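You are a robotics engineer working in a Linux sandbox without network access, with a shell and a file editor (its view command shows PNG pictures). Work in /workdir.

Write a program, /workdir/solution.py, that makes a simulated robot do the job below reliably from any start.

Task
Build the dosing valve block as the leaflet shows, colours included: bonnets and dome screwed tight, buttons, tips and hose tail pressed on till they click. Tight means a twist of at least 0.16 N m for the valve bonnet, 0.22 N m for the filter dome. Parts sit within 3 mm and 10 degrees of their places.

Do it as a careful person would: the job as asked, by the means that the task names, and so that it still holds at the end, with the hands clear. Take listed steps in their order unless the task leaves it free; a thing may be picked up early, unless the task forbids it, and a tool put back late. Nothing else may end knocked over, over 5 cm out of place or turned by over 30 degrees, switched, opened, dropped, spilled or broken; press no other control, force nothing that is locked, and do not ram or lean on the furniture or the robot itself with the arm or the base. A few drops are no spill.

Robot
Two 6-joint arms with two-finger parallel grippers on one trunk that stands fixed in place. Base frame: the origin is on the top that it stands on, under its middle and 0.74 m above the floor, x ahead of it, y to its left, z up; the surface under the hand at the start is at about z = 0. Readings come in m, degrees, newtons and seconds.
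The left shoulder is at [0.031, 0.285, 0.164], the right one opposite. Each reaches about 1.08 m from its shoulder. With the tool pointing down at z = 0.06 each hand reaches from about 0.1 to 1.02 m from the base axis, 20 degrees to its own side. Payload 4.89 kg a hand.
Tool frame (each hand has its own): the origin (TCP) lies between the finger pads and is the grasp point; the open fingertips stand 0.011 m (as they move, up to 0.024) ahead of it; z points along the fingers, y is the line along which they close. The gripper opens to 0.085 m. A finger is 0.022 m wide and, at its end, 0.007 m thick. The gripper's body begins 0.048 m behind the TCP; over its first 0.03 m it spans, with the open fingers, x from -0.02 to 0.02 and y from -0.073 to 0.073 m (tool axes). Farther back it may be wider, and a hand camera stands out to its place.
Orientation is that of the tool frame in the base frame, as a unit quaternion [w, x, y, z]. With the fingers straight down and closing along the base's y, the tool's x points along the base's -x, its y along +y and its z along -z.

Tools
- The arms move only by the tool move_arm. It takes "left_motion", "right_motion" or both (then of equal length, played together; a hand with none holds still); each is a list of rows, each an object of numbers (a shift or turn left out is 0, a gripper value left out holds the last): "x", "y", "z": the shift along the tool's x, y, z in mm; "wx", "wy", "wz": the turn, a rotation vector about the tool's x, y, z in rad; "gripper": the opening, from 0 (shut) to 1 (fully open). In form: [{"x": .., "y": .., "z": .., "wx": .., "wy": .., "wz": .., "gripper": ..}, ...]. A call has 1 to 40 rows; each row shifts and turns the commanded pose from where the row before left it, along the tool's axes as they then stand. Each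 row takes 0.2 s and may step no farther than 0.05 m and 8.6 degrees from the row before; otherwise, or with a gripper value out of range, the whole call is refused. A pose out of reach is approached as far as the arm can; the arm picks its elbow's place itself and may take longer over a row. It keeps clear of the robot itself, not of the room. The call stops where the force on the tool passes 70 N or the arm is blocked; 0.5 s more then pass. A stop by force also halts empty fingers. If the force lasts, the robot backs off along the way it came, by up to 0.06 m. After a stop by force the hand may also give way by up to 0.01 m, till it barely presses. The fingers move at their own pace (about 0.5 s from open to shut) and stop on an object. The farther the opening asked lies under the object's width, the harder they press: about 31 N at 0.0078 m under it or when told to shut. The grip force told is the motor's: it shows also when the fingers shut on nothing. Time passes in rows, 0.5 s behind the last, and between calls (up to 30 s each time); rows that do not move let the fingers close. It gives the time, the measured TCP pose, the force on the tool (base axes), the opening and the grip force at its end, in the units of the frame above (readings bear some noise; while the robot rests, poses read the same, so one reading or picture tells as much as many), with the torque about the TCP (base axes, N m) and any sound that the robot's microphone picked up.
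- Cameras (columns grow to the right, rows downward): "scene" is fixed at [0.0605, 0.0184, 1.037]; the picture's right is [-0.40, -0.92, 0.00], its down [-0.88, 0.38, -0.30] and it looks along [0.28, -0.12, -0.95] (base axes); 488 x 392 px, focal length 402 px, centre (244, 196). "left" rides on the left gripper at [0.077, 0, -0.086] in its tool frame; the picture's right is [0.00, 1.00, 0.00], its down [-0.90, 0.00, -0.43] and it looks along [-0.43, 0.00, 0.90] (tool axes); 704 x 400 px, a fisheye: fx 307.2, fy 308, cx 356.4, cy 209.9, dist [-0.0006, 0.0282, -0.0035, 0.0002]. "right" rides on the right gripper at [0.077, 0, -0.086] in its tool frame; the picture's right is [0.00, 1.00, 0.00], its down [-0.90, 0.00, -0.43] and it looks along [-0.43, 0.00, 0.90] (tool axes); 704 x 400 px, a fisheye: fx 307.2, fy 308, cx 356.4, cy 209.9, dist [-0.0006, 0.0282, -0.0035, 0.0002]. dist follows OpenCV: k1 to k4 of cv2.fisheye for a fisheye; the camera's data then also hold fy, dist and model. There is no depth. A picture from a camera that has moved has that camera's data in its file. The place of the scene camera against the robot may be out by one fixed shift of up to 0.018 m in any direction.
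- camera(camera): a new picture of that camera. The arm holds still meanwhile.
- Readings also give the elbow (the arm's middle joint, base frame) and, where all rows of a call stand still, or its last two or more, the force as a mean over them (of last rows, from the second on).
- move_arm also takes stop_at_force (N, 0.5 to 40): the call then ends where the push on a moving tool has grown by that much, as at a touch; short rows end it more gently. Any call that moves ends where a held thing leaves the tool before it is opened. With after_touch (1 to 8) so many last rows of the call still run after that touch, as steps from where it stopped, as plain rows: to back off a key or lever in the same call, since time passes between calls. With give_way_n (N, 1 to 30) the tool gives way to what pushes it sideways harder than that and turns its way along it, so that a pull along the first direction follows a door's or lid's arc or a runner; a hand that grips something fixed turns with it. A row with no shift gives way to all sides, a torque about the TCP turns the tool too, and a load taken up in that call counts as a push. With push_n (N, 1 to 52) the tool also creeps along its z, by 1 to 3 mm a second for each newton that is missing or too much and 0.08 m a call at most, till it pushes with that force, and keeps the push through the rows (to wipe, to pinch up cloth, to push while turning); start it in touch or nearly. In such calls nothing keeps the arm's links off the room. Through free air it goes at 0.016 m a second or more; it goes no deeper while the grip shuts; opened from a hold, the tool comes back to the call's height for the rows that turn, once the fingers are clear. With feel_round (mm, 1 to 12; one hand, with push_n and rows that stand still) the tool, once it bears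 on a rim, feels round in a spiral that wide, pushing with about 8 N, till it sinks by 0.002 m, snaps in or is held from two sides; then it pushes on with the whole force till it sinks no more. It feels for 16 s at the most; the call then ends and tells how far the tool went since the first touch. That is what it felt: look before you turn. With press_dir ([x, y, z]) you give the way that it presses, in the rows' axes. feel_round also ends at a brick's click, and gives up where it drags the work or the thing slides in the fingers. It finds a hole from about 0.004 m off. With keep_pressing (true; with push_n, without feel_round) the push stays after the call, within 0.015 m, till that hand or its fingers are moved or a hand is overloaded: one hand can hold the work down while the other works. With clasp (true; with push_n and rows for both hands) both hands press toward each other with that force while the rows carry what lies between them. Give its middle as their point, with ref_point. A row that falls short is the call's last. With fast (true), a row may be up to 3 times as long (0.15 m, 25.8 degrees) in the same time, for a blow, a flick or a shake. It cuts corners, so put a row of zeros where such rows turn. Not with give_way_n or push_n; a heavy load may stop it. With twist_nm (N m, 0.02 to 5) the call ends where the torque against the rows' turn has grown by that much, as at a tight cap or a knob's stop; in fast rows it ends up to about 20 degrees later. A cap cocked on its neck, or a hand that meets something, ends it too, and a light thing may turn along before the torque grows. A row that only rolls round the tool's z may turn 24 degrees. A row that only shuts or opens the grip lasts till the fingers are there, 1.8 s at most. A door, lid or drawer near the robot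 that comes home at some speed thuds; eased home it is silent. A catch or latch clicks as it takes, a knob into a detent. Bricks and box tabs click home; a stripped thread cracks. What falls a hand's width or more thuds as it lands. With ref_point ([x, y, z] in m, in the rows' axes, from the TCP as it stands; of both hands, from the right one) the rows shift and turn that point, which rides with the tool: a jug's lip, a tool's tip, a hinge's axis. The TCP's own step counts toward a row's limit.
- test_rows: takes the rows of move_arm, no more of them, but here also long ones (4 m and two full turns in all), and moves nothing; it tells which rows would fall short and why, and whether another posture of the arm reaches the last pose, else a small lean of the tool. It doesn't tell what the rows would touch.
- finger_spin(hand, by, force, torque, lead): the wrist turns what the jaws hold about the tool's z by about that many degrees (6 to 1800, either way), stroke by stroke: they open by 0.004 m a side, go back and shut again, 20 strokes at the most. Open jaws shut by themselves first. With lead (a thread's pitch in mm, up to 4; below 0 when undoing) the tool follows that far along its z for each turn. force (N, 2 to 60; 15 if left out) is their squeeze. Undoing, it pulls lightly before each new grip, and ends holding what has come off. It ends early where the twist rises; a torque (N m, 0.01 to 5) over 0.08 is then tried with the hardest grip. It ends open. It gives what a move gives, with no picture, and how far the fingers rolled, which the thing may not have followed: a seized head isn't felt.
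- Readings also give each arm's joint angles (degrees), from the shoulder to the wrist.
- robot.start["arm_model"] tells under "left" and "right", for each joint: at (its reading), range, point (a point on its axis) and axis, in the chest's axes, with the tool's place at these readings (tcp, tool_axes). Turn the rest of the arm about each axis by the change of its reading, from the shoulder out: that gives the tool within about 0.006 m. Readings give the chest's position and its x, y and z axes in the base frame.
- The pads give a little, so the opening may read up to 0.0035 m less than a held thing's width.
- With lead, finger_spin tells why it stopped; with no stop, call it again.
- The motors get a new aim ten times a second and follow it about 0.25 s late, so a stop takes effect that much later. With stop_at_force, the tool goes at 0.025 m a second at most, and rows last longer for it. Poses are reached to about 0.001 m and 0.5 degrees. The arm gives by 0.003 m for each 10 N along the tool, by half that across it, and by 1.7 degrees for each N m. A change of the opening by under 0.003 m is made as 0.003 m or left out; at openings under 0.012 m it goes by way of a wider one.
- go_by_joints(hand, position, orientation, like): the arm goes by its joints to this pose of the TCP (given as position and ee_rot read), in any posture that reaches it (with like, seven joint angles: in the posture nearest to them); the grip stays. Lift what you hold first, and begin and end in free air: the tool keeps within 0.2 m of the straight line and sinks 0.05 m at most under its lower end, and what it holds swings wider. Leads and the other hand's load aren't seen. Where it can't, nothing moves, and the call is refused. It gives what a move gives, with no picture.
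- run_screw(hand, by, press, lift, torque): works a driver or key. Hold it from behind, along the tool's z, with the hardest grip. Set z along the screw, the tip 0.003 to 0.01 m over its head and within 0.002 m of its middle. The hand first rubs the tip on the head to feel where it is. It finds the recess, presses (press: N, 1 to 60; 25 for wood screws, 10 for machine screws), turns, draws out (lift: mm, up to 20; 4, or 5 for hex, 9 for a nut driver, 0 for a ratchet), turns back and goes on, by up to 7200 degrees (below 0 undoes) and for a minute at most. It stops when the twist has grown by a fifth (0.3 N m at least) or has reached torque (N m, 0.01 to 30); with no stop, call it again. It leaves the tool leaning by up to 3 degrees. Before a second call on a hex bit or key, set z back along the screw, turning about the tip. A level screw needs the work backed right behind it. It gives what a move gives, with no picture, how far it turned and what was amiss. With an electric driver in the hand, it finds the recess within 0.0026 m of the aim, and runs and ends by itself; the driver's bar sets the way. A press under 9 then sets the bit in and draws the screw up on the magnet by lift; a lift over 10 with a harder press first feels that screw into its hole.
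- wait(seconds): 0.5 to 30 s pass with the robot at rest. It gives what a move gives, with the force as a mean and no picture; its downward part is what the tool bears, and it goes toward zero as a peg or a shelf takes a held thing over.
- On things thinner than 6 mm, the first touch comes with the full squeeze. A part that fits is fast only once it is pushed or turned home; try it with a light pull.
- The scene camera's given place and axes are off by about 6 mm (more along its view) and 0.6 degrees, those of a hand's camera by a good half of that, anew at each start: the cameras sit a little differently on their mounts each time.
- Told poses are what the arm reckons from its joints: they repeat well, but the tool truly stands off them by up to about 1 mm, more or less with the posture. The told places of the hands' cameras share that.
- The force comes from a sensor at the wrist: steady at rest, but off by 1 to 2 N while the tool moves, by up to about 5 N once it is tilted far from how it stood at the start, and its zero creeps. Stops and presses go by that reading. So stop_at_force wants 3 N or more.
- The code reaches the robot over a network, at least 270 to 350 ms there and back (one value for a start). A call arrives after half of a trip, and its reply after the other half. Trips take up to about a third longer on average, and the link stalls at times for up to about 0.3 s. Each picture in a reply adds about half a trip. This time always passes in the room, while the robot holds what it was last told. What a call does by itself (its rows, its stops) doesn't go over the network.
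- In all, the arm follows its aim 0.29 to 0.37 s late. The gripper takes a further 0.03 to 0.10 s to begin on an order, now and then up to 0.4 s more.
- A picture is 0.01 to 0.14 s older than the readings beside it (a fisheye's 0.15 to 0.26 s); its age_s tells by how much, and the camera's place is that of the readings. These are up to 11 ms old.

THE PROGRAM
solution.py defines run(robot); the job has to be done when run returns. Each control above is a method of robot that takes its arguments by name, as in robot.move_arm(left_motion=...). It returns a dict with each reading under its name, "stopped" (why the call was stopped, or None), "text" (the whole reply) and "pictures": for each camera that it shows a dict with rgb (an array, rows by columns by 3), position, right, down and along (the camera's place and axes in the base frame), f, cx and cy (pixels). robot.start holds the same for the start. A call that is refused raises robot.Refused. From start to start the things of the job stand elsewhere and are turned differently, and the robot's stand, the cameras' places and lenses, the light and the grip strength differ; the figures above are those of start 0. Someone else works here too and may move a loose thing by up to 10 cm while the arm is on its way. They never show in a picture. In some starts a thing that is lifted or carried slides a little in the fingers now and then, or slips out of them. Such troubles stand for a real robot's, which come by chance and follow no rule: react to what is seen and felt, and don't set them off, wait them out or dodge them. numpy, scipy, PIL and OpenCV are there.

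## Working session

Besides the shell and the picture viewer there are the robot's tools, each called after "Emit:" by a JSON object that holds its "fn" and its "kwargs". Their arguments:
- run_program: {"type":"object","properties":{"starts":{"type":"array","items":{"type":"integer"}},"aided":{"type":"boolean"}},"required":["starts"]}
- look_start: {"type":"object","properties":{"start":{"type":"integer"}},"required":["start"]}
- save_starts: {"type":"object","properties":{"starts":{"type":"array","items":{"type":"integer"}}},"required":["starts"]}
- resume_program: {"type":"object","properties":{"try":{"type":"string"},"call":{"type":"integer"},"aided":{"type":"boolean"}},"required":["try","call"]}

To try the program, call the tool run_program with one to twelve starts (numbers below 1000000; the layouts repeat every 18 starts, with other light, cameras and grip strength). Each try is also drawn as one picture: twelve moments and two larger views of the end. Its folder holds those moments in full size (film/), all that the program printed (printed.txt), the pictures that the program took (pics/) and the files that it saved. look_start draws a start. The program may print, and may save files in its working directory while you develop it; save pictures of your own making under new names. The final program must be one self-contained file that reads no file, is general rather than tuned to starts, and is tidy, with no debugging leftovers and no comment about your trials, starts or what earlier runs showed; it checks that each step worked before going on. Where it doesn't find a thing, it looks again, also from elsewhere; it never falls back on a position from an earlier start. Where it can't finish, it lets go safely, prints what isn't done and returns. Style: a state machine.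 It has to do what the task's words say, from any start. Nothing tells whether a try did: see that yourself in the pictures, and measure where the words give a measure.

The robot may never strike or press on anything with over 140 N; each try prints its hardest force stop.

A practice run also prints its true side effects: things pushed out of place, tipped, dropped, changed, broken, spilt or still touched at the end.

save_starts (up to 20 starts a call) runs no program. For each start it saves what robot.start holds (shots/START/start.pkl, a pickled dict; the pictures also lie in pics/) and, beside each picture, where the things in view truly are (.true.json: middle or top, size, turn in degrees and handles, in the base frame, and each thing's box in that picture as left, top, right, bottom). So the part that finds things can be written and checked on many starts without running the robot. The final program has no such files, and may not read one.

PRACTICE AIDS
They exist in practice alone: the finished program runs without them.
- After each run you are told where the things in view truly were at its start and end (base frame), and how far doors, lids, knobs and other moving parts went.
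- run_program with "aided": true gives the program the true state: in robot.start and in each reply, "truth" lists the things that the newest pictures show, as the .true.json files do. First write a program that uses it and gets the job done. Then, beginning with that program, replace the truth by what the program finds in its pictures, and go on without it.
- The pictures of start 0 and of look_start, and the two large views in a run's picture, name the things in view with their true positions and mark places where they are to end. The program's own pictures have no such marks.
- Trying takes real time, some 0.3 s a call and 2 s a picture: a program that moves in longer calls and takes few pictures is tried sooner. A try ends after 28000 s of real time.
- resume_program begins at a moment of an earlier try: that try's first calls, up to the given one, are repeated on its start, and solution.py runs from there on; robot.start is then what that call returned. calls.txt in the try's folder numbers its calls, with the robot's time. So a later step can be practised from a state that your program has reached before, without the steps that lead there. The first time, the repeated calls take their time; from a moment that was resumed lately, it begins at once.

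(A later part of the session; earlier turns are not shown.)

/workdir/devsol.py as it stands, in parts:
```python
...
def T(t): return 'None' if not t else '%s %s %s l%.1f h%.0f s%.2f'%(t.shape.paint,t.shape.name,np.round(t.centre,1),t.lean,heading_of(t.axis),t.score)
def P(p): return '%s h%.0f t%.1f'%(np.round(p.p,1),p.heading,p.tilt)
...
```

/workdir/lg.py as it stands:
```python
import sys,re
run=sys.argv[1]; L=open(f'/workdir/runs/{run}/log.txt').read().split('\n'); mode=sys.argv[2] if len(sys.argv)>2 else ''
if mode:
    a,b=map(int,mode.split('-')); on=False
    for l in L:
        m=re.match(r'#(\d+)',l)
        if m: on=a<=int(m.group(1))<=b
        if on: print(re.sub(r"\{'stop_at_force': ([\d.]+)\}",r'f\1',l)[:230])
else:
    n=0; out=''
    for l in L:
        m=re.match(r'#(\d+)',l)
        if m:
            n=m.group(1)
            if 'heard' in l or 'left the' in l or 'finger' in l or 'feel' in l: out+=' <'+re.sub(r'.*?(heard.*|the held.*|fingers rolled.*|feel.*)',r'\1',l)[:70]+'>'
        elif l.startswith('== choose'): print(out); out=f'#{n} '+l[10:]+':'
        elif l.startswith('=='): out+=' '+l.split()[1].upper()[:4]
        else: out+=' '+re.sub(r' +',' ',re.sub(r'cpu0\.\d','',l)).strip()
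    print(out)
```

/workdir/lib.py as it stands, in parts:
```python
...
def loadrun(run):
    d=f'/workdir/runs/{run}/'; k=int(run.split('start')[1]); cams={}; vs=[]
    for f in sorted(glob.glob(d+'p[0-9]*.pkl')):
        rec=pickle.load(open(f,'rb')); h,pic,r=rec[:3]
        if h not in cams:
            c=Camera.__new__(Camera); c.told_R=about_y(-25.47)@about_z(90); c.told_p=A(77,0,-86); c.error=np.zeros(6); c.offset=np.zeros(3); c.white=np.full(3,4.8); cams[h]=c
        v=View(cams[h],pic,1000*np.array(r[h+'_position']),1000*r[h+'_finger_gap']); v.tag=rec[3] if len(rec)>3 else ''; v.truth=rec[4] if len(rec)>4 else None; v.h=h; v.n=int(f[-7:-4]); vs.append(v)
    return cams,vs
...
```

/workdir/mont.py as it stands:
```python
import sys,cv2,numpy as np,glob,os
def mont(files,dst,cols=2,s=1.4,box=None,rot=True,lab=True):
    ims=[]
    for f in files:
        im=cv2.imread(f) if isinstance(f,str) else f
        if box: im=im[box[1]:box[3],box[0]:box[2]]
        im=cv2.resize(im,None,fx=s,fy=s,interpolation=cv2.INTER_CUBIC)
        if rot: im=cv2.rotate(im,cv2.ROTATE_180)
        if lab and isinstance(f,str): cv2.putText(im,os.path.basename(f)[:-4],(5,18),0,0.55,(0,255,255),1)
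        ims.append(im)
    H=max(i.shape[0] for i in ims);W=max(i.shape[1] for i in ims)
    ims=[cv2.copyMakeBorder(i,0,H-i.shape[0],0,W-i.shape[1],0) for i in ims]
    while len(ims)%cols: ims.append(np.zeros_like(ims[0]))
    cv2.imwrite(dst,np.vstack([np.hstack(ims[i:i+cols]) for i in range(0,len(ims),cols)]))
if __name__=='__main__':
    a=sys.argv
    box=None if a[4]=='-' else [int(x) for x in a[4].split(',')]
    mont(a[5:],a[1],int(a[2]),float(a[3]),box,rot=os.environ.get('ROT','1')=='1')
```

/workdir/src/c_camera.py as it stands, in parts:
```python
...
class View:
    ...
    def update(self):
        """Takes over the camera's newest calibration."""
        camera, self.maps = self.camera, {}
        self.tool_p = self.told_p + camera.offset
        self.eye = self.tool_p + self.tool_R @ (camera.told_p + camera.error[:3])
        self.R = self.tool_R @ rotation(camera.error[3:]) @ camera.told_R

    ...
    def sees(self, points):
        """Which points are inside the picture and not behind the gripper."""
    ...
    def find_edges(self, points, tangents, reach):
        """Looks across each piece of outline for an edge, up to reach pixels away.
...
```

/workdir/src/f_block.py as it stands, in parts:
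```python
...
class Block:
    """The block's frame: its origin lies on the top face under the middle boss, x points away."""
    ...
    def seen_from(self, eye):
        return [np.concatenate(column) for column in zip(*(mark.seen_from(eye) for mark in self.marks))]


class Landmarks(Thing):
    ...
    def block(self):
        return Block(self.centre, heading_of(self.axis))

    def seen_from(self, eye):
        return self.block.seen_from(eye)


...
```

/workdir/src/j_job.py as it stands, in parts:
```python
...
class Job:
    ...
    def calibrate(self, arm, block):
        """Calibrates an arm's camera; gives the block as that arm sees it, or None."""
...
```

```bash
cd /workdir; python lg.py 012_start13 1-160 | grep -v ' pic ' | cut -c1-150 | awk 'NR<=95' | grep -v "^      "; cat src/c_camera.py
```

```text
#1 3/2s move_a l [479.3 500.4 360.3] F [-0.2 -0.2  0. ] Tz -0.02 g 85.2/0   
#2 7/5s move_a r [ 450.3 -330.1  210.5] F [-0.1 -0.4  0.4] Tz -0.01 g 0.0/28   
#4 15/8s move_a r [ 380.2 -329.3  199.8] F [ 0.5  0.4 -0.7] Tz 0.00 g 0.0/29   
#6 21/10s move_a r [ 290.1 -330.3  189.7] F [ 0.4  0.3 -1.4] Tz 0.00 g 0.0/28   
#8 29/13s move_a r [ 290.2 -109.7  190. ] F [-0.4  0.2 -1.8] Tz -0.02 g 0.0/28   
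#10 35/16s move_a r [ 380.3 -109.7  201. ] F [-0.4  0.1 -0.8] Tz -0.04 g 0.0/28   
#12 42/18s move_a r [ 450.3 -110.2  210.3] F [-0.4  0.1 -0.2] Tz -0.03 g 0.0/28   
#14 52/23s move_a r [ 479.9 -500.6  358.8] F [ 0.   0.5 -1.1] Tz -0.02 g 0.0/29   
#15 56/25s move_a l [449.4 330.  210.1] F [0.1 0.1 1.2] Tz 0.01 g 0.0/25   
#17 63/28s move_a l [380.1 329.6 199.8] F [-0.5  0.3  0. ] Tz 0.00 g 0.0/26   
#19 71/31s move_a l [290.2 330.1 190.1] F [-0.7  1.2  0.4] Tz 0.07 g 0.0/26   
#21 79/34s move_a l [289.3 110.4 190.8] F [-1.5  1.3  0.2] Tz 0.07 g 0.0/26   
#23 88/36s move_a l [380.2 110.1 199.8] F [-0.7  0.4  0.1] Tz -0.01 g 0.0/26   
#25 96/39s move_a l [450.3 110.2 210.1] F [-0.4 -0.2  0.6] Tz 0.00 g 0.0/25   
#27 109/42s move_a l [ 410.3 -101.9  210.1] F [ 0.5 -0.3  0.8] Tz 0.01 g 85.2/0   
#28 113/44s move_a l [ 410.4 -101.8  130.3] F [ 0.7 -0.4  1.3] Tz 0.01 g 85.2/0   
#30 121/47s move_a l [ 365.7 -102.2  119.9] F [0.  0.2 0.2] Tz 0.00 g 85.2/0   
#32 130/49s move_a l [ 309.9 -102.3  109.6] F [-0.6  0.8  0.3] Tz 0.04 g 85.2/0   
#34 142/54s move_a l [340.2 -67.  109.8] F [0.3 0.7 0.4] Tz 0.05 g 85.2/0   
#36 158/60s move_a l [ 339.7 -137.6  110.3] F [-1.8 -0.4  1.7] Tz 0.15 g 85.2/0   
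#38 171/65s move_a l [ 364.5 -101.7  210.3] F [-0.3  0.3 -0.1] Tz -0.03 g 85.2/0   
#39 180/70s move_a l [479.1 500.2 361. ] F [0.  0.  0.1] Tz 0.00 g 85.2/0   
#40 186/73s move_a r [ 410.2 -101.9  210.3] F [-0.6 -0.3  0. ] Tz 0.00 g 85.2/0   
#41 190/75s move_a r [ 409.7 -101.6  130.4] F [-0.2  0.4  0.1] Tz -0.03 g 85.2/0   
#43 197/78s move_a r [ 364.6 -102.1  120. ] F [ 0.5 -0.1 -0.3] Tz -0.02 g 85.2/0   
#45 205/80s move_a r [ 310.2 -101.8  109.6] F [-0.2  0.7 -1.7] Tz 0.03 g 85.2/0   
#47 215/85s move_a r [340.1 -67.3 110. ] F [ 1.  -1.4 -0.6] Tz 0.10 g 85.2/0   
#49 228/91s move_a r [ 340.  -136.6  110. ] F [-1.1  1.3 -2. ] Tz 0.03 g 85.2/0   
#51 240/96s move_a r [ 365.5 -102.9  210.2] F [-0.3  0.3 -0.5] Tz -0.03 g 85.2/0   
== survey gasket (left) {'sweep': 1}
#52 243/98s move_a l [480.1 500.  359.9] F [-0.3 -0.1  0.1] Tz 0.01 g 85.2/0   
#53 247/100s move_a r [ 429.9 -400.5  219.9] F [ 0.   0.5 -0.2] Tz -0.04 g 0.0/28   
#55 255/103s move_a r [ 360.1 -400.2  210.3] F [ 0.3  0.2 -0.7] Tz -0.03 g 0.0/28   
#57 263/106s move_a r [ 269.6 -399.4  200.1] F [ 0.6  0.6 -1.4] Tz 0.01 g 0.0/28   
#59 269/108s move_a r [ 270.2 -180.3  199.7] F [-0.1  0.  -1.3] Tz -0.02 g 0.0/28   
#61 277/111s move_a r [ 360.1 -180.1  209.8] F [-0.8  0.2 -0.6] Tz 0.00 g 0.0/28   
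#63 284/114s move_a r [ 430.  -180.2  220.1] F [-0.5 -0.2  0. ] Tz -0.02 g 0.0/28   
#65 293/118s move_a r [ 479.8 -500.6  359.4] F [0.1 0.4 0. ] Tz -0.01 g 0.0/28   
#66 297/120s move_a l [428.9 399.8 220.1] F [0.4 0.8 0.9] Tz -0.01 g 0.0/28   
#68 303/123s move_a l [360.3 399.4 210.3] F [0.1 0.8 0.1] Tz 0.01 g 0.0/28   
#70 309/125s move_a l [270.1 400.2 200.1] F [-0.5  1.   0.3] Tz 0.07 g 0.0/28   
#72 319/128s move_a l [269.5 179.9 200.9] F [-0.9  0.9  0.1] Tz 0.05 g 0.0/28   
#74 325/131s move_a l [359.5 179.8 209.8] F [-0.6  0.6  0. ] Tz 0.01 g 0.0/28   
#76 331/133s move_a l [430.4 179.9 220.6] F [0.  0.  0.6] Tz -0.01 g 0.0/28   
#78 342/137s move_a l [410.1 -99.1 210.4] F [0.8 0.  0.9] Tz 0.01 g 85.2/0   
#79 344/139s move_a l [410.  -99.2 129.8] F [ 0.6 -0.1  1. ] Tz 0.04 g 85.2/0   
#81 350/141s move_a l [365.6 -98.6 119.8] F [0.  0.2 0.2] Tz 0.01 g 85.2/0   
#83 356/144s move_a l [309.9 -99.  110.5] F [-0.3  1.1 -0.3] Tz 0.08 g 85.2/0   
#85 363/148s move_a l [339.5 -64.6 109.9] F [0.4 0.6 0.1] Tz 0.06 g 85.2/0   
#87 373/154s move_a l [ 340.1 -133.7  109.7] F [-1.5  0.4  1.5] Tz 0.17 g 85.2/0   
#89 384/160s move_a l [365.2 -99.2 210. ] F [-0.1  0.4  0.1] Tz -0.02 g 85.2/0   
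#90 391/165s move_a l [479.6 500.5 359.3] F [-0.5 -0.2  0.3] Tz -0.02 g 85.2/0   
#91 396/168s move_a r [410.5 -98.9 210.6] F [-0.7 -0.6  0.9] Tz 0.01 g 85.2/0   
#92 399/170s move_a r [410.2 -98.6 129.6] F [-0.6  0.   0.3] Tz -0.02 g 85.2/0   
#94 405/173s move_a r [364.9 -98.9 120. ] F [ 0.5  0.  -0.6] Tz -0.02 g 85.2/0   
#96 412/175s move_a r [309.9 -98.2 109.6] F [ 0.5 -0.1 -1.3] Tz -0.02 g 85.2/0   
#98 421/180s move_a r [340.2 -64.3 110.1] F [ 1.1 -1.4 -0.1] Tz 0.13 g 85.2/0   
#100 432/186s move_a r [ 339.8 -133.9  109.8] F [-1.3  0.9 -1.8] Tz 0.08 g 85.2/0   
#102 443/191s move_a r [365.3 -99.1 210.5] F [-0.3 -0.4 -0.3] Tz -0.03 g 85.2/0   
== survey gasket (left) {'sweep': 2}
#103 445/192s move_a l [479.6 500.5 359.4] F [-0.2 -0.3  0.3] Tz -0.02 g 85.2/0   
#104 449/195s move_a r [ 450.6 -259.8  229.5] F [-0.3 -0.1 -0.2] Tz -0.02 g 0.0/28   
#106 456/197s move_a r [ 380.3 -259.6  220. ] F [ 0.4  0.1 -0.8] Tz -0.01 g 0.0/29   
#108 465/200s move_a r [ 289.9 -260.5  210.2] F [ 0.3  0.7 -1.2] Tz 0.04 g 0.0/28   
#110 474/203s move_a r [290.  -39.9 209.6] F [ 0.1 -0.3 -1.9] Tz -0.07 g 0.0/28   
#112 481/206s move_a r [380.3 -40.1 219.7] F [ 0.1  0.4 -0.7] Tz -0.02 g 0.0/29   
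#114 488/208s move_a r [449.8 -40.3 229.9] F [-0.6 -0.2 -0.3] Tz 0.00 g 0.0/29   
#116 500/213s move_a r [ 479.8 -499.9  360.5] F [-0.3  0.3 -0.2] Tz -0.03 g 0.0/28   
#117 505/216s move_a l [449.7 260.  230. ] F [ 0.3 -0.3  0.9] Tz 0.00 g 0.0/28   
#119 512/218s move_a l [380.  260.1 219.6] F [-0.1  0.6  0.7] Tz 0.02 g 0.0/28   
#121 519/221s move_a l [290.3 259.6 210. ] F [-0.7  1.   0. ] Tz 0.07 g 0.0/29   
#123 528/224s move_a l [289.6  40.2 210.3] F [-1.4  1.1  0.3] Tz 0.09 g 0.0/28   
#125 536/226s move_a l [380.4  39.9 219.4] F [-1.1  0.5  0. ] Tz 0.03 g 0.0/28   
#127 543/229s move_a l [449.8  40.4 229.8] F [-0.4 -0.7  0.6] Tz 0.03 g 0.0/28   
#129 550/232s move_a l [407.  -99.6 209.7] F [0.6 0.4 0.4] Tz -0.02 g 85.2/0   
#130 553/234s move_a l [407.4 -98.8 129.8] F [ 0.5 -0.5  1.1] Tz 0.04 g 85.2/0   
#132 561/237s move_a l [362.4 -99.  120.6] F [ 0.6 -0.3  1. ] Tz 0.01 g 85.2/0   
#134 568/240s move_a l [306.7 -99.2 110. ] F [-0.2  0.8  0.5] Tz 0.05 g 85.2/0   
#136 578/244s move_a l [336.4 -63.7 109.6] F [0.3 0.6 0.8] Tz 0.04 g 85.2/0   
#138 589/250s move_a l [ 337.2 -134.4  109.8] F [-1.4 -0.2  1.6] Tz 0.14 g 85.2/0   
#140 601/255s move_a l [362.3 -99.1 209.7] F [-0.2 -0.2 -0.3] Tz 0.01 g 85.2/0   
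#141 609/260s move_a l [480.2 500.  361.2] F [-0.4 -0.2  0.1] Tz -0.01 g 85.2/0   
#142 613/264s move_a r [407.4 -98.5 210.2] F [-0.7  0.4  0. ] Tz -0.03 g 85.2/0   
#143 616/265s move_a r [407.3 -98.2 130.7] F [-0.8 -0.7  0.7] Tz 0.03 g 85.2/0   
#145 622/268s move_a r [362.1 -99.4 120. ] F [ 0.2 -0.4 -0.3] Tz -0.03 g 85.2/0   
#147 628/271s move_a r [307.  -98.5 110.1] F [ 0.4  0.2 -1.4] Tz 0.00 g 85.2/0   
#149 638/275s move_a r [336.6 -64.1 110.4] F [ 0.9 -1.  -0.8] Tz 0.09 g 85.2/0   
#151 648/281s move_a r [ 337.1 -134.2  109.5] F [-1.5  1.1 -1.8] Tz 0.10 g 85.2/0   
#153 659/286s move_a r [361.9 -98.7 210.1] F [-0.1  0.  -0.9] Tz -0.02 g 85.2/0   
    survey 


# ---------------------------------------------------------------- pictures

OPPONENTS = np.float32([[1, -0.5, -0.5], [0, 0.866, -0.866], [1 / 3, 1 / 3, 1 / 3]])
# A paint's hue, the tolerance of that hue and the least colour strength.
HUES = {"red": (5, 11, 0.6), "orange": (31, 7, 0.65), "yellow": (53, 8, 0.6), "brass": (50, 9, 0.55),
        "green": (130, 16, 0.33), "teal": (178, 13, 0.33), "blue": (213, 13, 0.45),
        "purple": (279, 20, 0.33), "wood": (36, 16, 0.33)}
# A colourless paint's range of lightness, as a logarithm against the block's grey.
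GREYS = {"white": (0.1, 9), "grey": (-0.6, 0.3), "steel": (-1.2, 9), "black": (-9, -0.5), "dark": (-9, -0.4)}


def camera_axes(picture):
    u, _, vt = np.linalg.svd(np.column_stack([picture[key] for key in ("right", "down", "along")]))
    return u @ vt


def ramp(value, zero, one):
    return np.clip((value - zero) / (one - zero), 0, 1)


class Camera:
    """A hand camera: its place on the tool as told and as calibrated, and its colour cast."""

    def __init__(self, picture, tool_p, tool_R):
        self.told_R = tool_R.T @ camera_axes(picture)
        self.told_p = tool_R.T @ (1000 * np.array(picture["position"]) - tool_p)
        self.error = np.zeros(6)        # a shift and a turn in the tool frame
        self.offset = np.zeros(3)       # how far the arm truly stands off its told poses
        self.white = np.full(3, 4.8)    # the logarithm of what the block's grey reads


class View:
    """One picture of a hand camera, with the pose of the tool that it was taken from."""

    def __init__(self, camera, picture, tool_p, gap):
        self.camera, self.told_p, self.gap = camera, tool_p, gap
        self.tool_R = camera_axes(picture) @ camera.told_R.T
        self.focal = np.array([picture["f"], picture["fy"]])
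        self.centre = np.array([picture["cx"], picture["cy"]])
        self.lens = picture["dist"]
        self.rgb = np.asarray(picture["rgb"], np.uint8)
        self.size = np.array(self.rgb.shape[1::-1])
        self.update()

    def update(self):
        """Takes over the camera's newest calibration."""
        camera, self.maps = self.camera, {}
        self.tool_p = self.told_p + camera.offset
        self.eye = self.tool_p + self.tool_R @ (camera.told_p + camera.error[:3])
        self.R = self.tool_R @ rotation(camera.error[3:]) @ camera.told_R

    def project(self, points):
        local = (points - self.eye) @ self.R
        out = np.hypot(local[..., 0], local[..., 1]) + 1e-9
        angle = np.arctan2(out, local[..., 2])
        square, k = angle * angle, self.lens
        bent = angle * (1 + square * (k[0] + square * (k[1] + square * (k[2] + square * k[3]))))
        return local[..., :2] * (bent / out)[..., None] * self.focal + self.centre

    def sees(self, points):
        """Which points are inside the picture and not behind the gripper."""
        pixels = self.project(points)
        seen = ((pixels > 5) & (pixels < self.size - 6)).all(axis=-1)
        seen &= np.linalg.norm(pixels - self.size / 2, axis=-1) < self.size[0] / 2 - 12
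        eye, rays = (self.eye - self.tool_p) @ self.tool_R, (points - self.eye) @ self.tool_R
        g, t = self.gap / 2, fingertip(self.gap)
        for low, high in (([-11, g - 0.3, -60], [11, g + 14, t]),
                          ([-14, g + 2, -90], [14, g + 28, t - 40]),
                          ([-19, 0, -120], [19, 0.5 * g + 52, -46])):
            for flip in ([1, 1, 1], [1, -1, 1]):
                seen &= ~ray_hits_box(eye * flip, rays * flip, low, high)
        return seen

    def map(self, name):
        """The picture's tones, its edges ("grain") or its likeness to a paint, kept as integers."""
        if name not in self.maps:
            if name == "tone":
                values = cv2.GaussianBlur(np.sqrt(self.rgb + np.float32(8)), (0, 0), 0.7)
            else:
                values = self.grain() if name == "grain" else self.likeness(name)
            self.maps[name] = (1000 * values).astype(np.int16)
        return self.maps[name]

    def read(self, name, pixels):
        flat = np.asarray(pixels, np.float32).reshape(len(pixels), -1, 2)
        values = cv2.remap(self.map(name), flat, None, cv2.INTER_LINEAR)
        return values.reshape(pixels.shape[:-1] + values.shape[2:]) / np.float32(1000)

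    def grain(self):
        """The direction of the edges as a vector of the doubled angle, and how clear they are."""
        gx = cv2.Sobel(self.map("tone"), cv2.CV_32F, 1, 0, scale=1 / 8000)
        gy = cv2.Sobel(self.map("tone"), cv2.CV_32F, 0, 1, scale=1 / 8000)
        xx, yy, xy = (gx * gx).sum(axis=2), (gy * gy).sum(axis=2), (gx * gy).sum(axis=2)
        return np.dstack([xx - yy, 2 * xy, xx + yy]) / (xx + yy + 0.17 ** 2)[..., None]

    def likeness(self, paint):
        logs = np.log(cv2.GaussianBlur(self.rgb, (3, 3), 0.6) + np.float32(8)) - np.float32(self.camera.white)
        warm, green, light = cv2.split(cv2.transform(logs, OPPONENTS))
        strength, hue = cv2.cartToPolar(warm, green, angleInDegrees=True)
        if paint in HUES:
            middle, width, least = HUES[paint]
            return ramp(np.abs(wrap(hue - middle)), 1.6 * width, width) * ramp(strength, 0.7 * least, least)
        darkest, lightest = GREYS[paint]
        like = ramp(light, darkest - 0.3, darkest) * ramp(light, lightest + 0.3, lightest)
        if paint == "steel":
            glitter = np.abs(light - cv2.GaussianBlur(light, (0, 0), 2.5))
            like *= ramp(cv2.GaussianBlur(glitter, (0, 0), 2), 0.04, 0.12)
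        return like if paint == "dark" else like * ramp(strength, 0.32, 0.2)

    def support(self, points, tangents, shifts):
        """How well the picture's edges follow an outline (-1 to 1), for each shifted copy of it."""
        dx, dy = unit(self.project(points + 0.1 * tangents) - self.project(points)).T
        grain = self.read("grain", self.project(points + shifts[:, None]))
        return (grain[..., 0] * (dy * dy - dx * dx) - grain[..., 1] * 2 * dx * dy).mean(axis=1)

    def find_edges(self, points, tangents, reach):
        """Looks across each piece of outline for an edge, up to reach pixels away.

        Gives how far off it lies, whether there is one, and how that distance
        changes as the point moves.
        """
        pixels = self.project(points)
        slopes = np.stack([self.project(points + 0.1 * e) - pixels for e in np.eye(3)], axis=1) / 0.1
        normals = unit(np.einsum("nk,nkc->nc", tangents, slopes))[:, ::-1] * [1, -1]
        steps = np.arange(-reach - 1, reach + 1.01, 0.5)
        tones = self.read("tone", pixels[:, None] + steps[:, None] * normals[:, None])
        contrast = np.linalg.norm(tones[:, 2:] - tones[:, :-2], axis=-1)
        before, here, after, steps = contrast[:, :-2], contrast[:, 1:-1], contrast[:, 2:], steps[2:-2]
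        peaks = (here >= before) & (here > after) & (here > 0.12)
        best = np.argmax(peaks * np.sqrt(here) * np.exp(-0.8 * (steps / reach) ** 2), axis=1)
        before, here, after, found = (a[np.arange(len(best)), best] for a in (before, here, after, peaks))
        offsets = steps[best] + 0.25 * np.clip((before - after) / (before - 2 * here + after - 1e-9), -1, 1)
        return offsets, found, np.einsum("nkc,nc->nk", slopes, normals)


def robust_step(slopes, offsets, scale, spread, strayed):
    """The change of parameters that best explains the offsets, given their prior spread."""
    step = np.zeros(len(spread))
    stiffness = np.diag(1 / np.asarray(spread, float) ** 2)
    for _ in range(5):
        weights = 1 / (1 + ((offsets - slopes @ step) / scale) ** 2)
        step = np.linalg.solve(slopes.T @ (slopes * weights[:, None]) + stiffness,
                               slopes.T @ (weights * offsets) - stiffness @ strayed)
    return step
```

```bash
cd /workdir; cat src/f_block.py
```

```text
# ---------------------------------------------------------------- the block and its surroundings

BLOCK_HEIGHT, MAT_HEIGHT = 43.0, 9.0
PITCH = 90.0                    # between the bosses
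FRONT = -52.0                   # the row of holes, from the bosses
LEFT, MIDDLE, RIGHT = PITCH, 0.0, -PITCH
LEAFLET_WIDTH, LEAFLET_DEPTH, LEAFLET_HEIGHT = 420.0, 184.0, 262.0


def boss(bore, height, ring=None):
    return Shape("boss", ring, [
        (0, -1, None), (28, -1, None), (28, 0, ring and ""), (26, 0, ring), (20.4, 0, ring and ""),
        (17, 0, None), (17, height, None), (bore + 1, height, ""), (bore, height, ""), (bore, height - 2, None),
        (0, height - 2, None)])


def hole(radius):
    return Shape("hole", None, [(0, -1, None), (radius + 2, -1, None), (radius + 2, 0, ""), (radius, 0, "dark"),
                                (0, 0, None)])


LANDMARKS = [(boss(10.7, 18), 0, LEFT), (boss(11.4, 16, "blue"), 0, MIDDLE), (boss(11.4, 16, "red"), 0, RIGHT),
             (hole(6), FRONT, LEFT), (hole(7.5), FRONT, MIDDLE), (hole(7.5), FRONT, RIGHT)]


@dataclass(frozen=True)
class Block:
    """The block's frame: its origin lies on the top face under the middle boss, x points away."""
    origin: np.ndarray
    heading: float

    @property
    def R(self):
        return about_z(self.heading)

    def point(self, x, y, z=0.0):
        return np.stack(np.broadcast_arrays(x, y, z), axis=-1) @ self.R.T + self.origin

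    def local(self, points):
        return (points - self.origin) @ self.R

    def box(self, low, high):
        low, high = np.array(low, float), np.array(high, float)
        return Box(self.point(*(low + high) / 2), self.R, (high - low) / 2)

    @property
    def marks(self):
        return [Thing(shape, self.point(x, y, shape.height / 2), UP, 1.0) for shape, x, y in LANDMARKS]

    def seen_from(self, eye):
        return [np.concatenate(column) for column in zip(*(mark.seen_from(eye) for mark in self.marks))]


class Landmarks(Thing):
    """The block's bosses and holes as one thing, whose axis is the block's x."""

    @property
    def block(self):
        return Block(self.centre, heading_of(self.axis))

    def seen_from(self, eye):
        return self.block.seen_from(eye)


class Plan:
    """A grid of points on the table, and what the pictures show there."""

    STEP = 3.0

    def __init__(self, views, height_at, seen=None):
        xs, ys = np.arange(30, 760, self.STEP), np.arange(-600, 600, self.STEP)
        self.points = np.stack([*np.meshgrid(xs, ys, indexing="ij"), np.zeros((len(xs), len(ys)))], axis=-1)
        self.points[..., 2] = height_at(self.points)
        self.sights = []
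        for view in views:
            sparse = self.points[::3, ::3]
            weight = view.sees(sparse) * (300 / np.linalg.norm(sparse - view.eye, axis=-1)) ** 4
            if seen:
                weight *= seen(view.eye, sparse)
            weight = cv2.erode(np.float32(weight).repeat(3, 0).repeat(3, 1), np.ones((3, 3)))
            self.sights.append((view, np.float32(view.project(self.points)), weight[:len(xs), :len(ys)]))
        self.total = sum(weight for _, _, weight in self.sights) + 0.02

    def mean(self, value):
        return sum(value(view, pixels) * weight for view, pixels, weight in self.sights) / self.total

    def paint(self, paint):
        return self.mean(lambda view, pixels: view.read(paint, pixels))

    def clutter(self):
        """How much the edges round each point run in all directions, unlike those of a straight border."""
        def measure(view, pixels):
            a, b, clear = cv2.split(cv2.GaussianBlur(view.read("grain", pixels), (0, 0), 5 / self.STEP))
            return clear - np.hypot(a, b)
        clutter = self.mean(measure)
        return clutter - cv2.medianBlur(np.uint8(255 * clutter.clip(0, 1)), 41) / 255

    def peaks(self, values, least, apart, most):
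        values, found = values.copy(), []
        while len(found) < most and values.max() > least:
            i, j = np.unravel_index(values.argmax(), values.shape)
            found.append(self.points[i, j])
            cv2.circle(values, (int(j), int(i)), int(apart / self.STEP), 0, -1)
        return found


class Relief:
    """Things of one height that stand on the marked cells of a plan."""

    def __init__(self, plan, cells, top):
        self.corner, self.top = plan.points[0, 0, :2], top
        self.away = Plan.STEP * (ndimage.distance_transform_edt(~cells) - 0.5) if cells.any() else 999.0 + cells

    def distance(self, points):
        cells = np.moveaxis(points[..., :2] - self.corner, -1, 0) / Plan.STEP
        away = ndimage.map_coordinates(self.away, cells.reshape(2, -1), order=1, mode="nearest")
        return np.hypot(np.maximum(away.reshape(cells.shape[1:]), 0), np.maximum(points[..., 2] - self.top, 0))


def find_block(views):
    """Finds the blue and the red ring a pitch apart; None if they don't show."""
    plan = Plan(views, lambda points: BLOCK_HEIGHT)
    radius = plan.STEP * np.hypot(*np.mgrid[-12:13, -12:13])
    ring, beside = abs(radius - 23) < 4, (radius < 15) | (abs(radius - 33) < 3)
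    kernel = ring / ring.sum() - beside / beside.sum()
    blues, reds = (plan.peaks(cv2.filter2D(plan.paint(paint), -1, kernel), 0.15, 30, 4) for paint in ("blue", "red"))
    for blue in blues:
        for red in reds:
            if abs(np.linalg.norm(blue - red) - PITCH) < 9:
                return Block(blue, heading_of(blue - red) - 90)
    return None


def calibrate(camera, views, block):
    """Fits the camera's mounting and the block's pose to the pictures; None if they don't agree."""
    camera.error, camera.offset = np.zeros(6), np.zeros(3)
    spread, strayed = np.array([5, 5, 5, 1, 1, 1, 10, 10, 10, 4]), np.zeros(10)
    for reach in (12, 10, 8, 6, 4, 3, 2, 2):
        slopes, offsets, count = [], [], 0
        for view in views:
            view.update()
            points, tangents, _, _ = block.seen_from(view.eye)
            seen = view.sees(points)
            if not seen.any():
                continue
            points = points[seen]
            offset, found, slope = view.find_edges(points, tangents[seen], reach)
            slopes.append(np.hstack([-slope @ view.tool_R, -np.radians(np.cross(points - view.eye, slope)) @ view.tool_R,
                                     slope, np.radians(np.cross(points - block.origin, slope))[:, 2:]])[found])
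            offsets.append(offset[found])
            count += len(points)
        if count < 300:
            return None
        offsets = np.concatenate(offsets)
        step = robust_step(np.vstack(slopes), offsets, max(0.5, reach / 4), spread, strayed)
        strayed += step
        camera.error = strayed[:6].copy()
        block = Block(block.origin + step[6:9], block.heading + step[9])
    return block if (np.abs(offsets) < 0.8).sum() > 0.7 * count else None


def balance_white(camera, views, block):
    x, y = np.meshgrid(np.arange(-60.0, 21, 8), [-55.0, -45, -35, 35, 45, 55])
    points = block.point(x.ravel(), y.ravel())
    tones = np.vstack([view.read("tone", view.project(points))[view.sees(points)] for view in views])
    camera.white = 2 * np.log(np.median(tones, axis=0))


def find_leaflet(views, block):
    """The frame in the middle of the leaflet's foot, found by its two slanting sides."""
    slope, shifts = np.array([LEAFLET_DEPTH, 0, LEAFLET_HEIGHT]), np.arange(-90, 90.1, 1.5)
    sides = np.vstack([np.outer(np.linspace(0.03, 0.55, 20), slope) + [0, y, 0]
                       for y in (-LEAFLET_WIDTH / 2, LEAFLET_WIDTH / 2)])
    best, found = -np.inf, None
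    for back in np.arange(86, 117, 5.0):
        for turn in np.arange(-4.5, 4.6, 1.5):
            foot = Block(block.point(back, 0, -BLOCK_HEIGHT), block.heading + turn)
            points, moves = foot.point(*sides.T), np.outer(shifts, foot.R[:, 1])
            total = np.zeros(len(shifts))
            for view in views:
                shown = view.sees(points)
                if shown.any():
                    total += shown.sum() * view.support(points[shown], foot.R @ unit(slope), moves)
            if total.max() > best:
                best, found = total.max(), Block(foot.origin + moves[total.argmax()], foot.heading)
    return found


class Bench:
    """What stays put: the table, the block on its mat and the leaflet."""

    def __init__(self, block, leaflet):
        self.block, self.leaflet = block, leaflet
        self.table = block.origin[2] - BLOCK_HEIGHT
        self.steps = [block.box([-230, -390, -60], [80, 390, MAT_HEIGHT - BLOCK_HEIGHT]),
                      block.box([-82, -148, -60], [42, 148, -30]),
                      block.box([-70, -125, -60], [30, 125, 0])]
        lean = np.degrees(np.arctan2(LEAFLET_DEPTH, LEAFLET_HEIGHT))
        length = np.hypot(LEAFLET_DEPTH, LEAFLET_HEIGHT)
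        panel_R = leaflet.R @ about_y(lean)
        self.panel = Box(leaflet.origin + panel_R @ [30, 0, length / 2], panel_R,
                         np.array([33, LEAFLET_WIDTH / 2 + 2, length / 2 + 4]))
        self.top = Box(np.array([0, 0, self.table - 100]), np.eye(3), np.array([3000, 3000, 100]))
        self.bosses = [Post(block.point(0, y, height), 15.8) for y, height in ((LEFT, 18), (MIDDLE, 16), (RIGHT, 16))]
        self.fixtures = [self.panel, leaflet.box([0, -LEAFLET_WIDTH / 2, 0], [LEAFLET_DEPTH, LEAFLET_WIDTH / 2, 10]),
                         *self.bosses, *(Post(SHOULDER * [1, side, 1] + 70 * UP, 80) for side in (1, -1)),
                         Post(np.array([-20.0, 0, 900]), 70)]
        self.stands = self.bystanders = None

    @property
    def solids(self):
        return [self.top, *self.steps, *self.fixtures, self.stands, self.bystanders]

    def find_props(self, views):
        """Notes the parts' wooden stands, and what is larger and warm in colour, as things to keep off."""
        plan = Plan(views, lambda points: self.ground(points) + 11, self.in_sight)
        wood, orange = plan.paint("wood") > 0.4, plan.paint("orange") > 0.6
        on_mat = self.ground(plan.points) > self.table
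        stands = wood & on_mat & ~ndimage.binary_dilation(orange, iterations=2)
        large = ndimage.binary_opening(ndimage.binary_fill_holes(wood | orange) & ~on_mat, np.ones((9, 9)))
        self.stands = Relief(plan, ndimage.binary_fill_holes(stands), self.table + MAT_HEIGHT + 12.5)
        self.bystanders = Relief(plan, ndimage.binary_dilation(large, iterations=3), self.table + 95)

    def open_ground(self, points):
        """Which points lie where a part may be found."""
        x, y, _ = np.moveaxis(self.block.local(points), -1, 0)
        free = (x < 230) & (abs(y) < 500) & (self.bystanders.distance(points) > 5)
        for _, mark_x, mark_y in LANDMARKS:
            free &= np.hypot(x - mark_x, y - mark_y) > 12
        for solid in self.fixtures:
            free &= solid.distance(points) > 5
        return free

    def ground(self, points):
        """The height of what lies under the points."""
        height = np.full(points.shape[:-1], self.table)
        for step in self.steps:
            inside = (np.abs((points - step.centre) @ step.R) < step.half)[..., :2].all(axis=-1)
            height = np.where(inside, step.centre[2] + step.half[2], height)
        return height

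    def in_sight(self, eye, points):
        """Which points neither the block nor the leaflet hides from an eye."""
        hidden = np.False_
        for box in (self.steps[-1], self.panel):
            hidden = hidden | ray_hits_box((eye - box.centre) @ box.R, (points - eye) @ box.R, 1 - box.half, box.half - 1)
        return ~hidden
```

```bash
cd /workdir; sed -n 1,70p pf.py; cat pm.py | head -30; python pm.py 012_start13 13,15,16,18,20,21 3 0.7 -
```

```text
from lib import *
import vis0
def calrun(run):
    f=f'/workdir/runs/{run}/cal.pk'; cams,vs=loadrun(run); k=int(run.split('start')[1])%18
    T=[t for c in('scene','left','right') for t in json.load(open(f'shots/{k}/pics/000_{c}.true.json'))['things'] if t['name']=='bowl gasket'][0]
    B=np.round((A(*T['centre'])*1000+[170,70,0])/5)*5; B[2]=43
    if not os.path.exists(f):
        o={}
        for h in cams:
            o[h]=vis0.fit([vis0.V(pickle.load(open(f'runs/{run}/p{v.n:03d}.pkl','rb'))) for v in vs if v.tag=='cal' and v.h==h],vis0.block,[0]*6+list(B)+[0],[5,5,5,1,1,1,10,10,10,3],(10,10,8,6,4,3,2,2),verbose=False)
        pickle.dump(o,open(f,'wb'))
    o=pickle.load(open(f,'rb'))
    for h in cams: cams[h].error=o[h][:6]; cams[h].offset=B-o[h][6:9]
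    for v in vs: v.update()
    return cams,vs,B
def rfit(t,views,spread,reaches=(6,4,3,2,2),zmin=-1):
    st=np.zeros(6); rows=None
    for K in reaches:
        J=[];O=[];rows=[]
        for v in views:
            P,T,_,_=t.seen_from(v.eye); ok=v.sees(P)&((P-t.at(0))@t.axis>zmin); P,T=P[ok],T[ok]
            if len(P)<4: continue
            o,f,g=v.find_edges(P,T,K); J.append(np.hstack([g,np.radians(np.cross(P-t.centre,g))])[f]); O.append(o[f]); rows.append((P[f],o[f],g[f]))
        if not J: return None
        d=robust_step(np.vstack(J),np.concatenate(O),max(.5,K/4),spread,st); st+=d; t.centre=t.centre+d[:3]; t.axis=rotation(d[3:])@t.axis
    return rows
def profile(shape,cases,iters=4,sig=1.0):
    c0=shape.corners.copy()
    for it in range(iters):
        J=[];O=[]; C=shape.corners; S=np.diff(C,axis=0)
        for t,views,spread,zmin in cases:
            t.shape=shape; rows=rfit(t,views,spread,(4,3,3),zmin)
            for P,o,g in rows or []:
                d=P-t.at(0); z=d@t.axis; rad=d-z[:,None]*t.axis; q=np.stack([np.linalg.norm(rad,axis=1),z],1)
                u=np.clip(((q[:,None]-C[:-1])*S).sum(2)/((S*S).sum(1)+1e-9),0,1); k=np.argmin(np.linalg.norm(q[:,None]-C[:-1]-u[...,None]*S,axis=2),1); u=u[np.arange(len(k)),k]
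                j=np.zeros((len(k),len(C),2)); gg=np.stack([(g*unit(rad)).sum(1),g@t.axis],1); j[np.arange(len(k)),k]+=gg*(1-u)[:,None]; j[np.arange(len(k)),k+1]+=gg*u[:,None]
                J.append(j.reshape(len(k),-1)); O.append(o)
        sp=np.full(C.shape,sig*.3); sp[C[:,0]==0]=1e-3; sp[c0[:,1]==0,1]=1e-3; sp[c0[:,1]==c0[:,1].max(),1]=1e-3
        O=np.concatenate(O); J=np.vstack(J); d=robust_step(J,O,.6,sp.ravel(),(C-c0).ravel()).reshape(-1,2)
        shape=Shape(shape.name,shape.paint,[(*c,p) for c,p in zip(C+d,shape.paints+[''])])
    print(shape.name,'n',len(O),'med %.2f'%np.median(abs(O)),' '.join('(%.1f,%.1f)'%tuple(c) for c in shape.corners))
    for c in cases: c[0].shape=shape
    return shape
NAMES={'valve seat':SEAT,'blue valve stem':STEMS['blue'],'red valve stem':STEMS['red'],'valve spring':SPRING,'white nozzle':NOZZLES['white'],'black nozzle':NOZZLES['black'],'inlet filter':FILTER,'bowl gasket':GASKET,'valve bonnet':BONNET,'blue valve button':BUTTONS['blue'],'red valve button':BUTTONS['red'],'yellow metering tip':TIPS['yellow'],'purple metering tip':TIPS['purple'],'filter dome':DOME,'hose tail':TAIL}
RUNS6=[f'006_start{k}' for k in(0,1,2,3,4,5,6,7,9,11,15,17)]
def truth(vs,B):
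    o=[]
    for v in vs:
        if v.tag!='survey': continue
        for t in v.truth or []:
            if t['name'] in NAMES:
                c=A(*t['centre'])*1000
                if not any(u.shape is NAMES[t['name']] and np.linalg.norm(u.centre-c)<40 for u in o): o.append(Thing(NAMES[t['name']],c,UP.copy())); o[-1].tilt=t['tilt']; o[-1].yaw=t['yaw']
    for sh,c in[(DOME,(10,350,37)),(TAIL,(-170,60,32))]:
        if not any(u.shape is sh for u in o): o.append(Thing(sh,A(B[0]+c[0],B[1]+c[1],c[2]),UP.copy())); o[-1].tilt=0
    return o
def ready(run):
    cams,vs=loadrun(run); d,o,hd,mat,lf=pickle.load(open(f'runs/{run}/bench.pk','rb'))
    for h in cams: cams[h].__dict__.update(d[h])
    for v in vs: v.update()
    return cams,vs,Block(o,hd),Block(lf,hd)
def draw(v,lines,s=1):
    im=cv2.resize(v.rgb[...,::-1],None,fx=s,fy=s,interpolation=cv2.INTER_CUBIC)
    for a,b in lines:
        for q in ((v.project(np.linspace(a,b,40))+.5)*s).astype(int): cv2.circle(im,tuple(q),1 if s>1.5 else 0,(0,0,255),-1)
    return cv2.rotate(im,cv2.ROTATE_180)
import sys,pickle,cv2
from mont import mont
def pm(run,ids,dst='v/a.png',cols=4,s=1.6,box=(256,130,456,330)):
    ims=[]
    for i in ids:
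        rec=pickle.load(open(f'/workdir/runs/{run}/p{i:03d}.pkl','rb')); im=rec[1]['rgb'][...,::-1]
        if box: im=im[box[1]:box[3],box[0]:box[2]]
        im=cv2.rotate(cv2.resize(im,None,fx=s,fy=s,interpolation=cv2.INTER_CUBIC),cv2.ROTATE_180); cv2.putText(im,f'{i} {rec[3]}',(3,14),0,.45,(0,255,255),1); ims.append(im)
    mont(ims,dst,cols,1,rot=False)
if __name__=='__main__':
    a=sys.argv; kw={}
    if len(a)>3: kw['cols']=int(a[3]); kw['s']=float(a[4])
    if len(a)>5: kw['box']=None if a[5]=='-' else tuple(map(int,a[5].split(',')))
    pm(a[1],[int(i) for i in a[2].split(',')],**kw)
```

View /workdir/v/a.png

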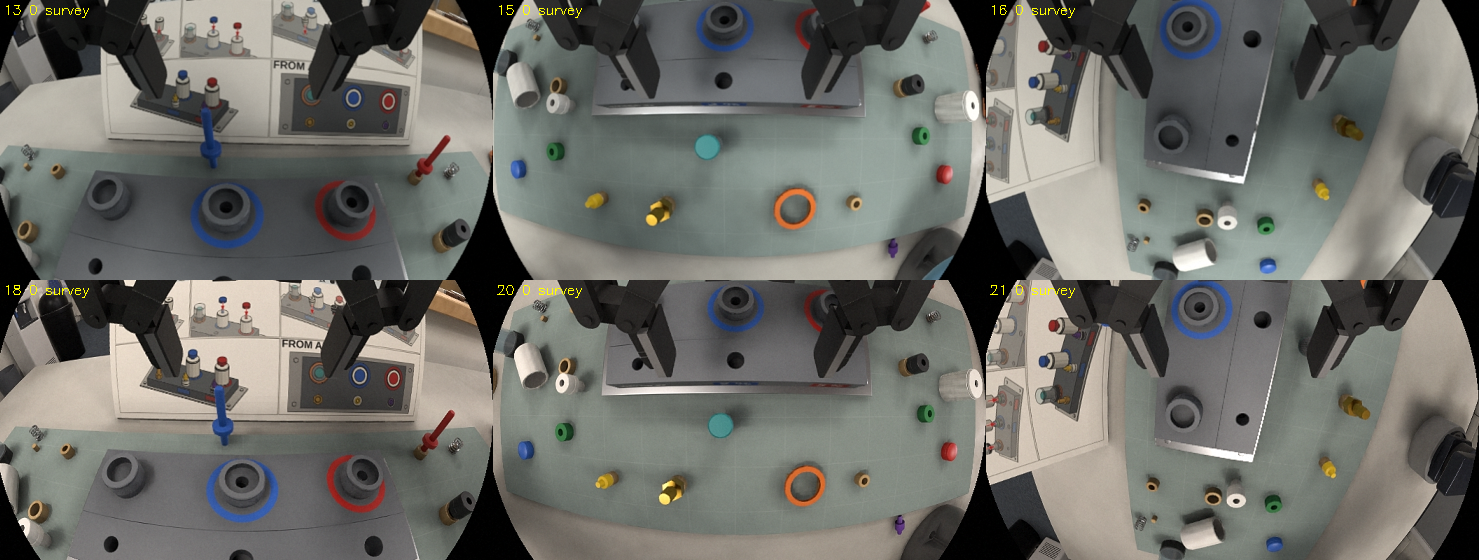

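```bash
cd /workdir; export OMP_NUM_THREADS=1; cat lib.py; cat > t38.py <<'E'
from lib import *
cams,vs=loadrun('012_start13')
for h in cams: cams[h].error=np.zeros(6); cams[h].offset=np.zeros(3)
for v in vs: v.update()
def ev(cam,views,block):
    n=c=0
    for v in views:
        v.update(); P,T,_,_=block.seen_from(v.eye); s=v.sees(P)
        if s.any(): o,f,_=v.find_edges(P[s],T[s],2); n+=(f&(abs(o)<.8)).sum(); c+=s.sum()
    return n/c
for h,ids in(('left',range(13,18)),('right',range(18,23)),('left',range(35,40)),('right',range(40,45)),('left',range(57,62)),('right',range(62,67))):
    V=[v for v in vs if v.n in ids]
    for o in([375,-102,43],[375,-95,43],[372,-99,43]):
        b=calibrate(cams[h],V,Block(np.array(o,float),0.)); print(h,ids,o,cams[h].error,b and (b.origin,round(b.heading,2),ev(cams[h],V,b)))
E
python t38.py
```

```text
import glob,pickle,json,os,time,sys
SRC=''.join(open(f).read() for f in sorted(glob.glob('/workdir/src/*.py')))
exec(compile(SRC,'SRC','exec'))
np.set_printoptions(suppress=True,linewidth=200,precision=2)
A=lambda *x:np.array(x,float)
def loadrun(run):
    d=f'/workdir/runs/{run}/'; k=int(run.split('start')[1]); cams={}; vs=[]
    for f in sorted(glob.glob(d+'p[0-9]*.pkl')):
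        rec=pickle.load(open(f,'rb')); h,pic,r=rec[:3]
        if h not in cams:
            c=Camera.__new__(Camera); c.told_R=about_y(-25.47)@about_z(90); c.told_p=A(77,0,-86); c.error=np.zeros(6); c.offset=np.zeros(3); c.white=np.full(3,4.8); cams[h]=c
        v=View(cams[h],pic,1000*np.array(r[h+'_position']),1000*r[h+'_finger_gap']); v.tag=rec[3] if len(rec)>3 else ''; v.truth=rec[4] if len(rec)>4 else None; v.h=h; v.n=int(f[-7:-4]); vs.append(v)
    return cams,vs
def crop(v,c,half=28,s=5,things=(),pts=None):
    im=cv2.resize(v.rgb[...,::-1],None,fx=1,fy=1); u=v.project(np.array(c,float)); px=half*307/np.linalg.norm(c-v.eye); k=half*s/px
    M=np.array([[-k,0,half*s+k*u[0]],[0,-k,half*s+k*u[1]]]); o=cv2.warpAffine(im,M,(2*half*s,2*half*s),flags=cv2.INTER_CUBIC)
    P=[t.seen_from(v.eye)[0] for t in things]+([pts] if pts is not None else [])
    for p in P:
        for q in v.project(p[v.sees(p)])@M[:,:2].T+M[:,2]: cv2.circle(o,tuple(np.round(q).astype(int)),1 if s>3 else 0,(0,255,255),-1)
    return o
def grid(ims,cols,dst='/workdir/v/a.png'):
    from mont import mont
    mont(list(ims),dst,cols,1,rot=False)
left range(13, 18) [375, -102, 43] [-0.27  4.37  2.34  0.77  0.57  1.47] None
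left range(13, 18) [375, -95, 43] [-2.08 -3.72  1.37  0.35 -0.02 -0.48] (array([374.31, -95.06,  42.75]), np.float64(-0.03), np.float64(0.9524405506883604))
left range(13, 18) [372, -99, 43] [-5.53  5.13  0.44  2.22  1.29  1.12] None
right range(18, 23) [375, -102, 43] [ 1.98 -0.41 -0.71 -0.45 -0.12 -0.37] (array([373.76, -99.84,  42.58]), np.float64(-0.04), np.float64(0.7375296912114014))
right range(18, 23) [375, -95, 43] [ 1.37  4.3  -0.82 -0.51 -0.33 -0.32] (array([374.87, -94.98,  43.03]), np.float64(-0.1), np.float64(0.9915458937198067))
right range(18, 23) [372, -99, 43] [ 2.29 -0.14 -0.88 -0.46  0.03 -0.38] (array([373.03, -99.53,  42.55]), np.float64(-0.02), np.float64(0.7349112426035503))
left range(35, 40) [375, -102, 43] [ 4.19  4.23  7.78  1.53 -1.56  1.19] None
left range(35, 40) [375, -95, 43] [-1.75 -3.43  1.79  0.34 -0.13 -0.41] (array([374.24, -95.01,  42.25]), np.float64(-0.08), np.float64(0.9390243902439024))
left range(35, 40) [372, -99, 43] [-3.99 -1.86  0.74  0.6   0.62 -0.01] None
right range(40, 45) [375, -102, 43] [ 2.06 -0.48 -1.1  -0.49 -0.09 -0.36] (array([373.63, -99.77,  42.71]), np.float64(-0.05), np.float64(0.7416666666666667))
right range(40, 45) [375, -95, 43] [ 1.34  4.29 -1.36 -0.51 -0.25 -0.35] (array([374.68, -94.94,  43.31]), np.float64(-0.06), np.float64(0.991556091676719))
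right range(40, 45) [372, -99, 43] [ 2.52 -0.13 -1.26 -0.48  0.12 -0.37] (array([372.61, -99.42,  42.58]), np.float64(-0.04), np.float64(0.7331759149940968))
left range(57, 62) [375, -102, 43] [ 4.07  6.77  3.21  1.54 -1.08  1.76] None
left range(57, 62) [375, -95, 43] [-1.91 -3.79  1.48  0.34 -0.05 -0.57] (array([374.14, -94.96,  42.75]), np.float64(0.06), np.float64(0.9536921151439299))
left range(57, 62) [372, -99, 43] [-6.89  2.95 -0.36  1.44  1.48  1.16] None
right range(62, 67) [375, -102, 43] [ 2.05 -0.56 -0.79 -0.48 -0.13 -0.46] (array([373.71, -99.78,  42.55]), np.float64(0.05), np.float64(0.7355072463768116))
right range(62, 67) [375, -95, 43] [ 1.42  4.16 -0.92 -0.52 -0.31 -0.4 ] (array([374.79, -94.97,  42.97]), np.float64(-0.01), np.float64(0.9926739926739927))
right range(62, 67) [372, -99, 43] [ 2.57 -0.09 -0.98 -0.46  0.11 -0.46] (array([372.55, -99.36,  42.41]), np.float64(0.05), np.float64(0.7296650717703349))
```

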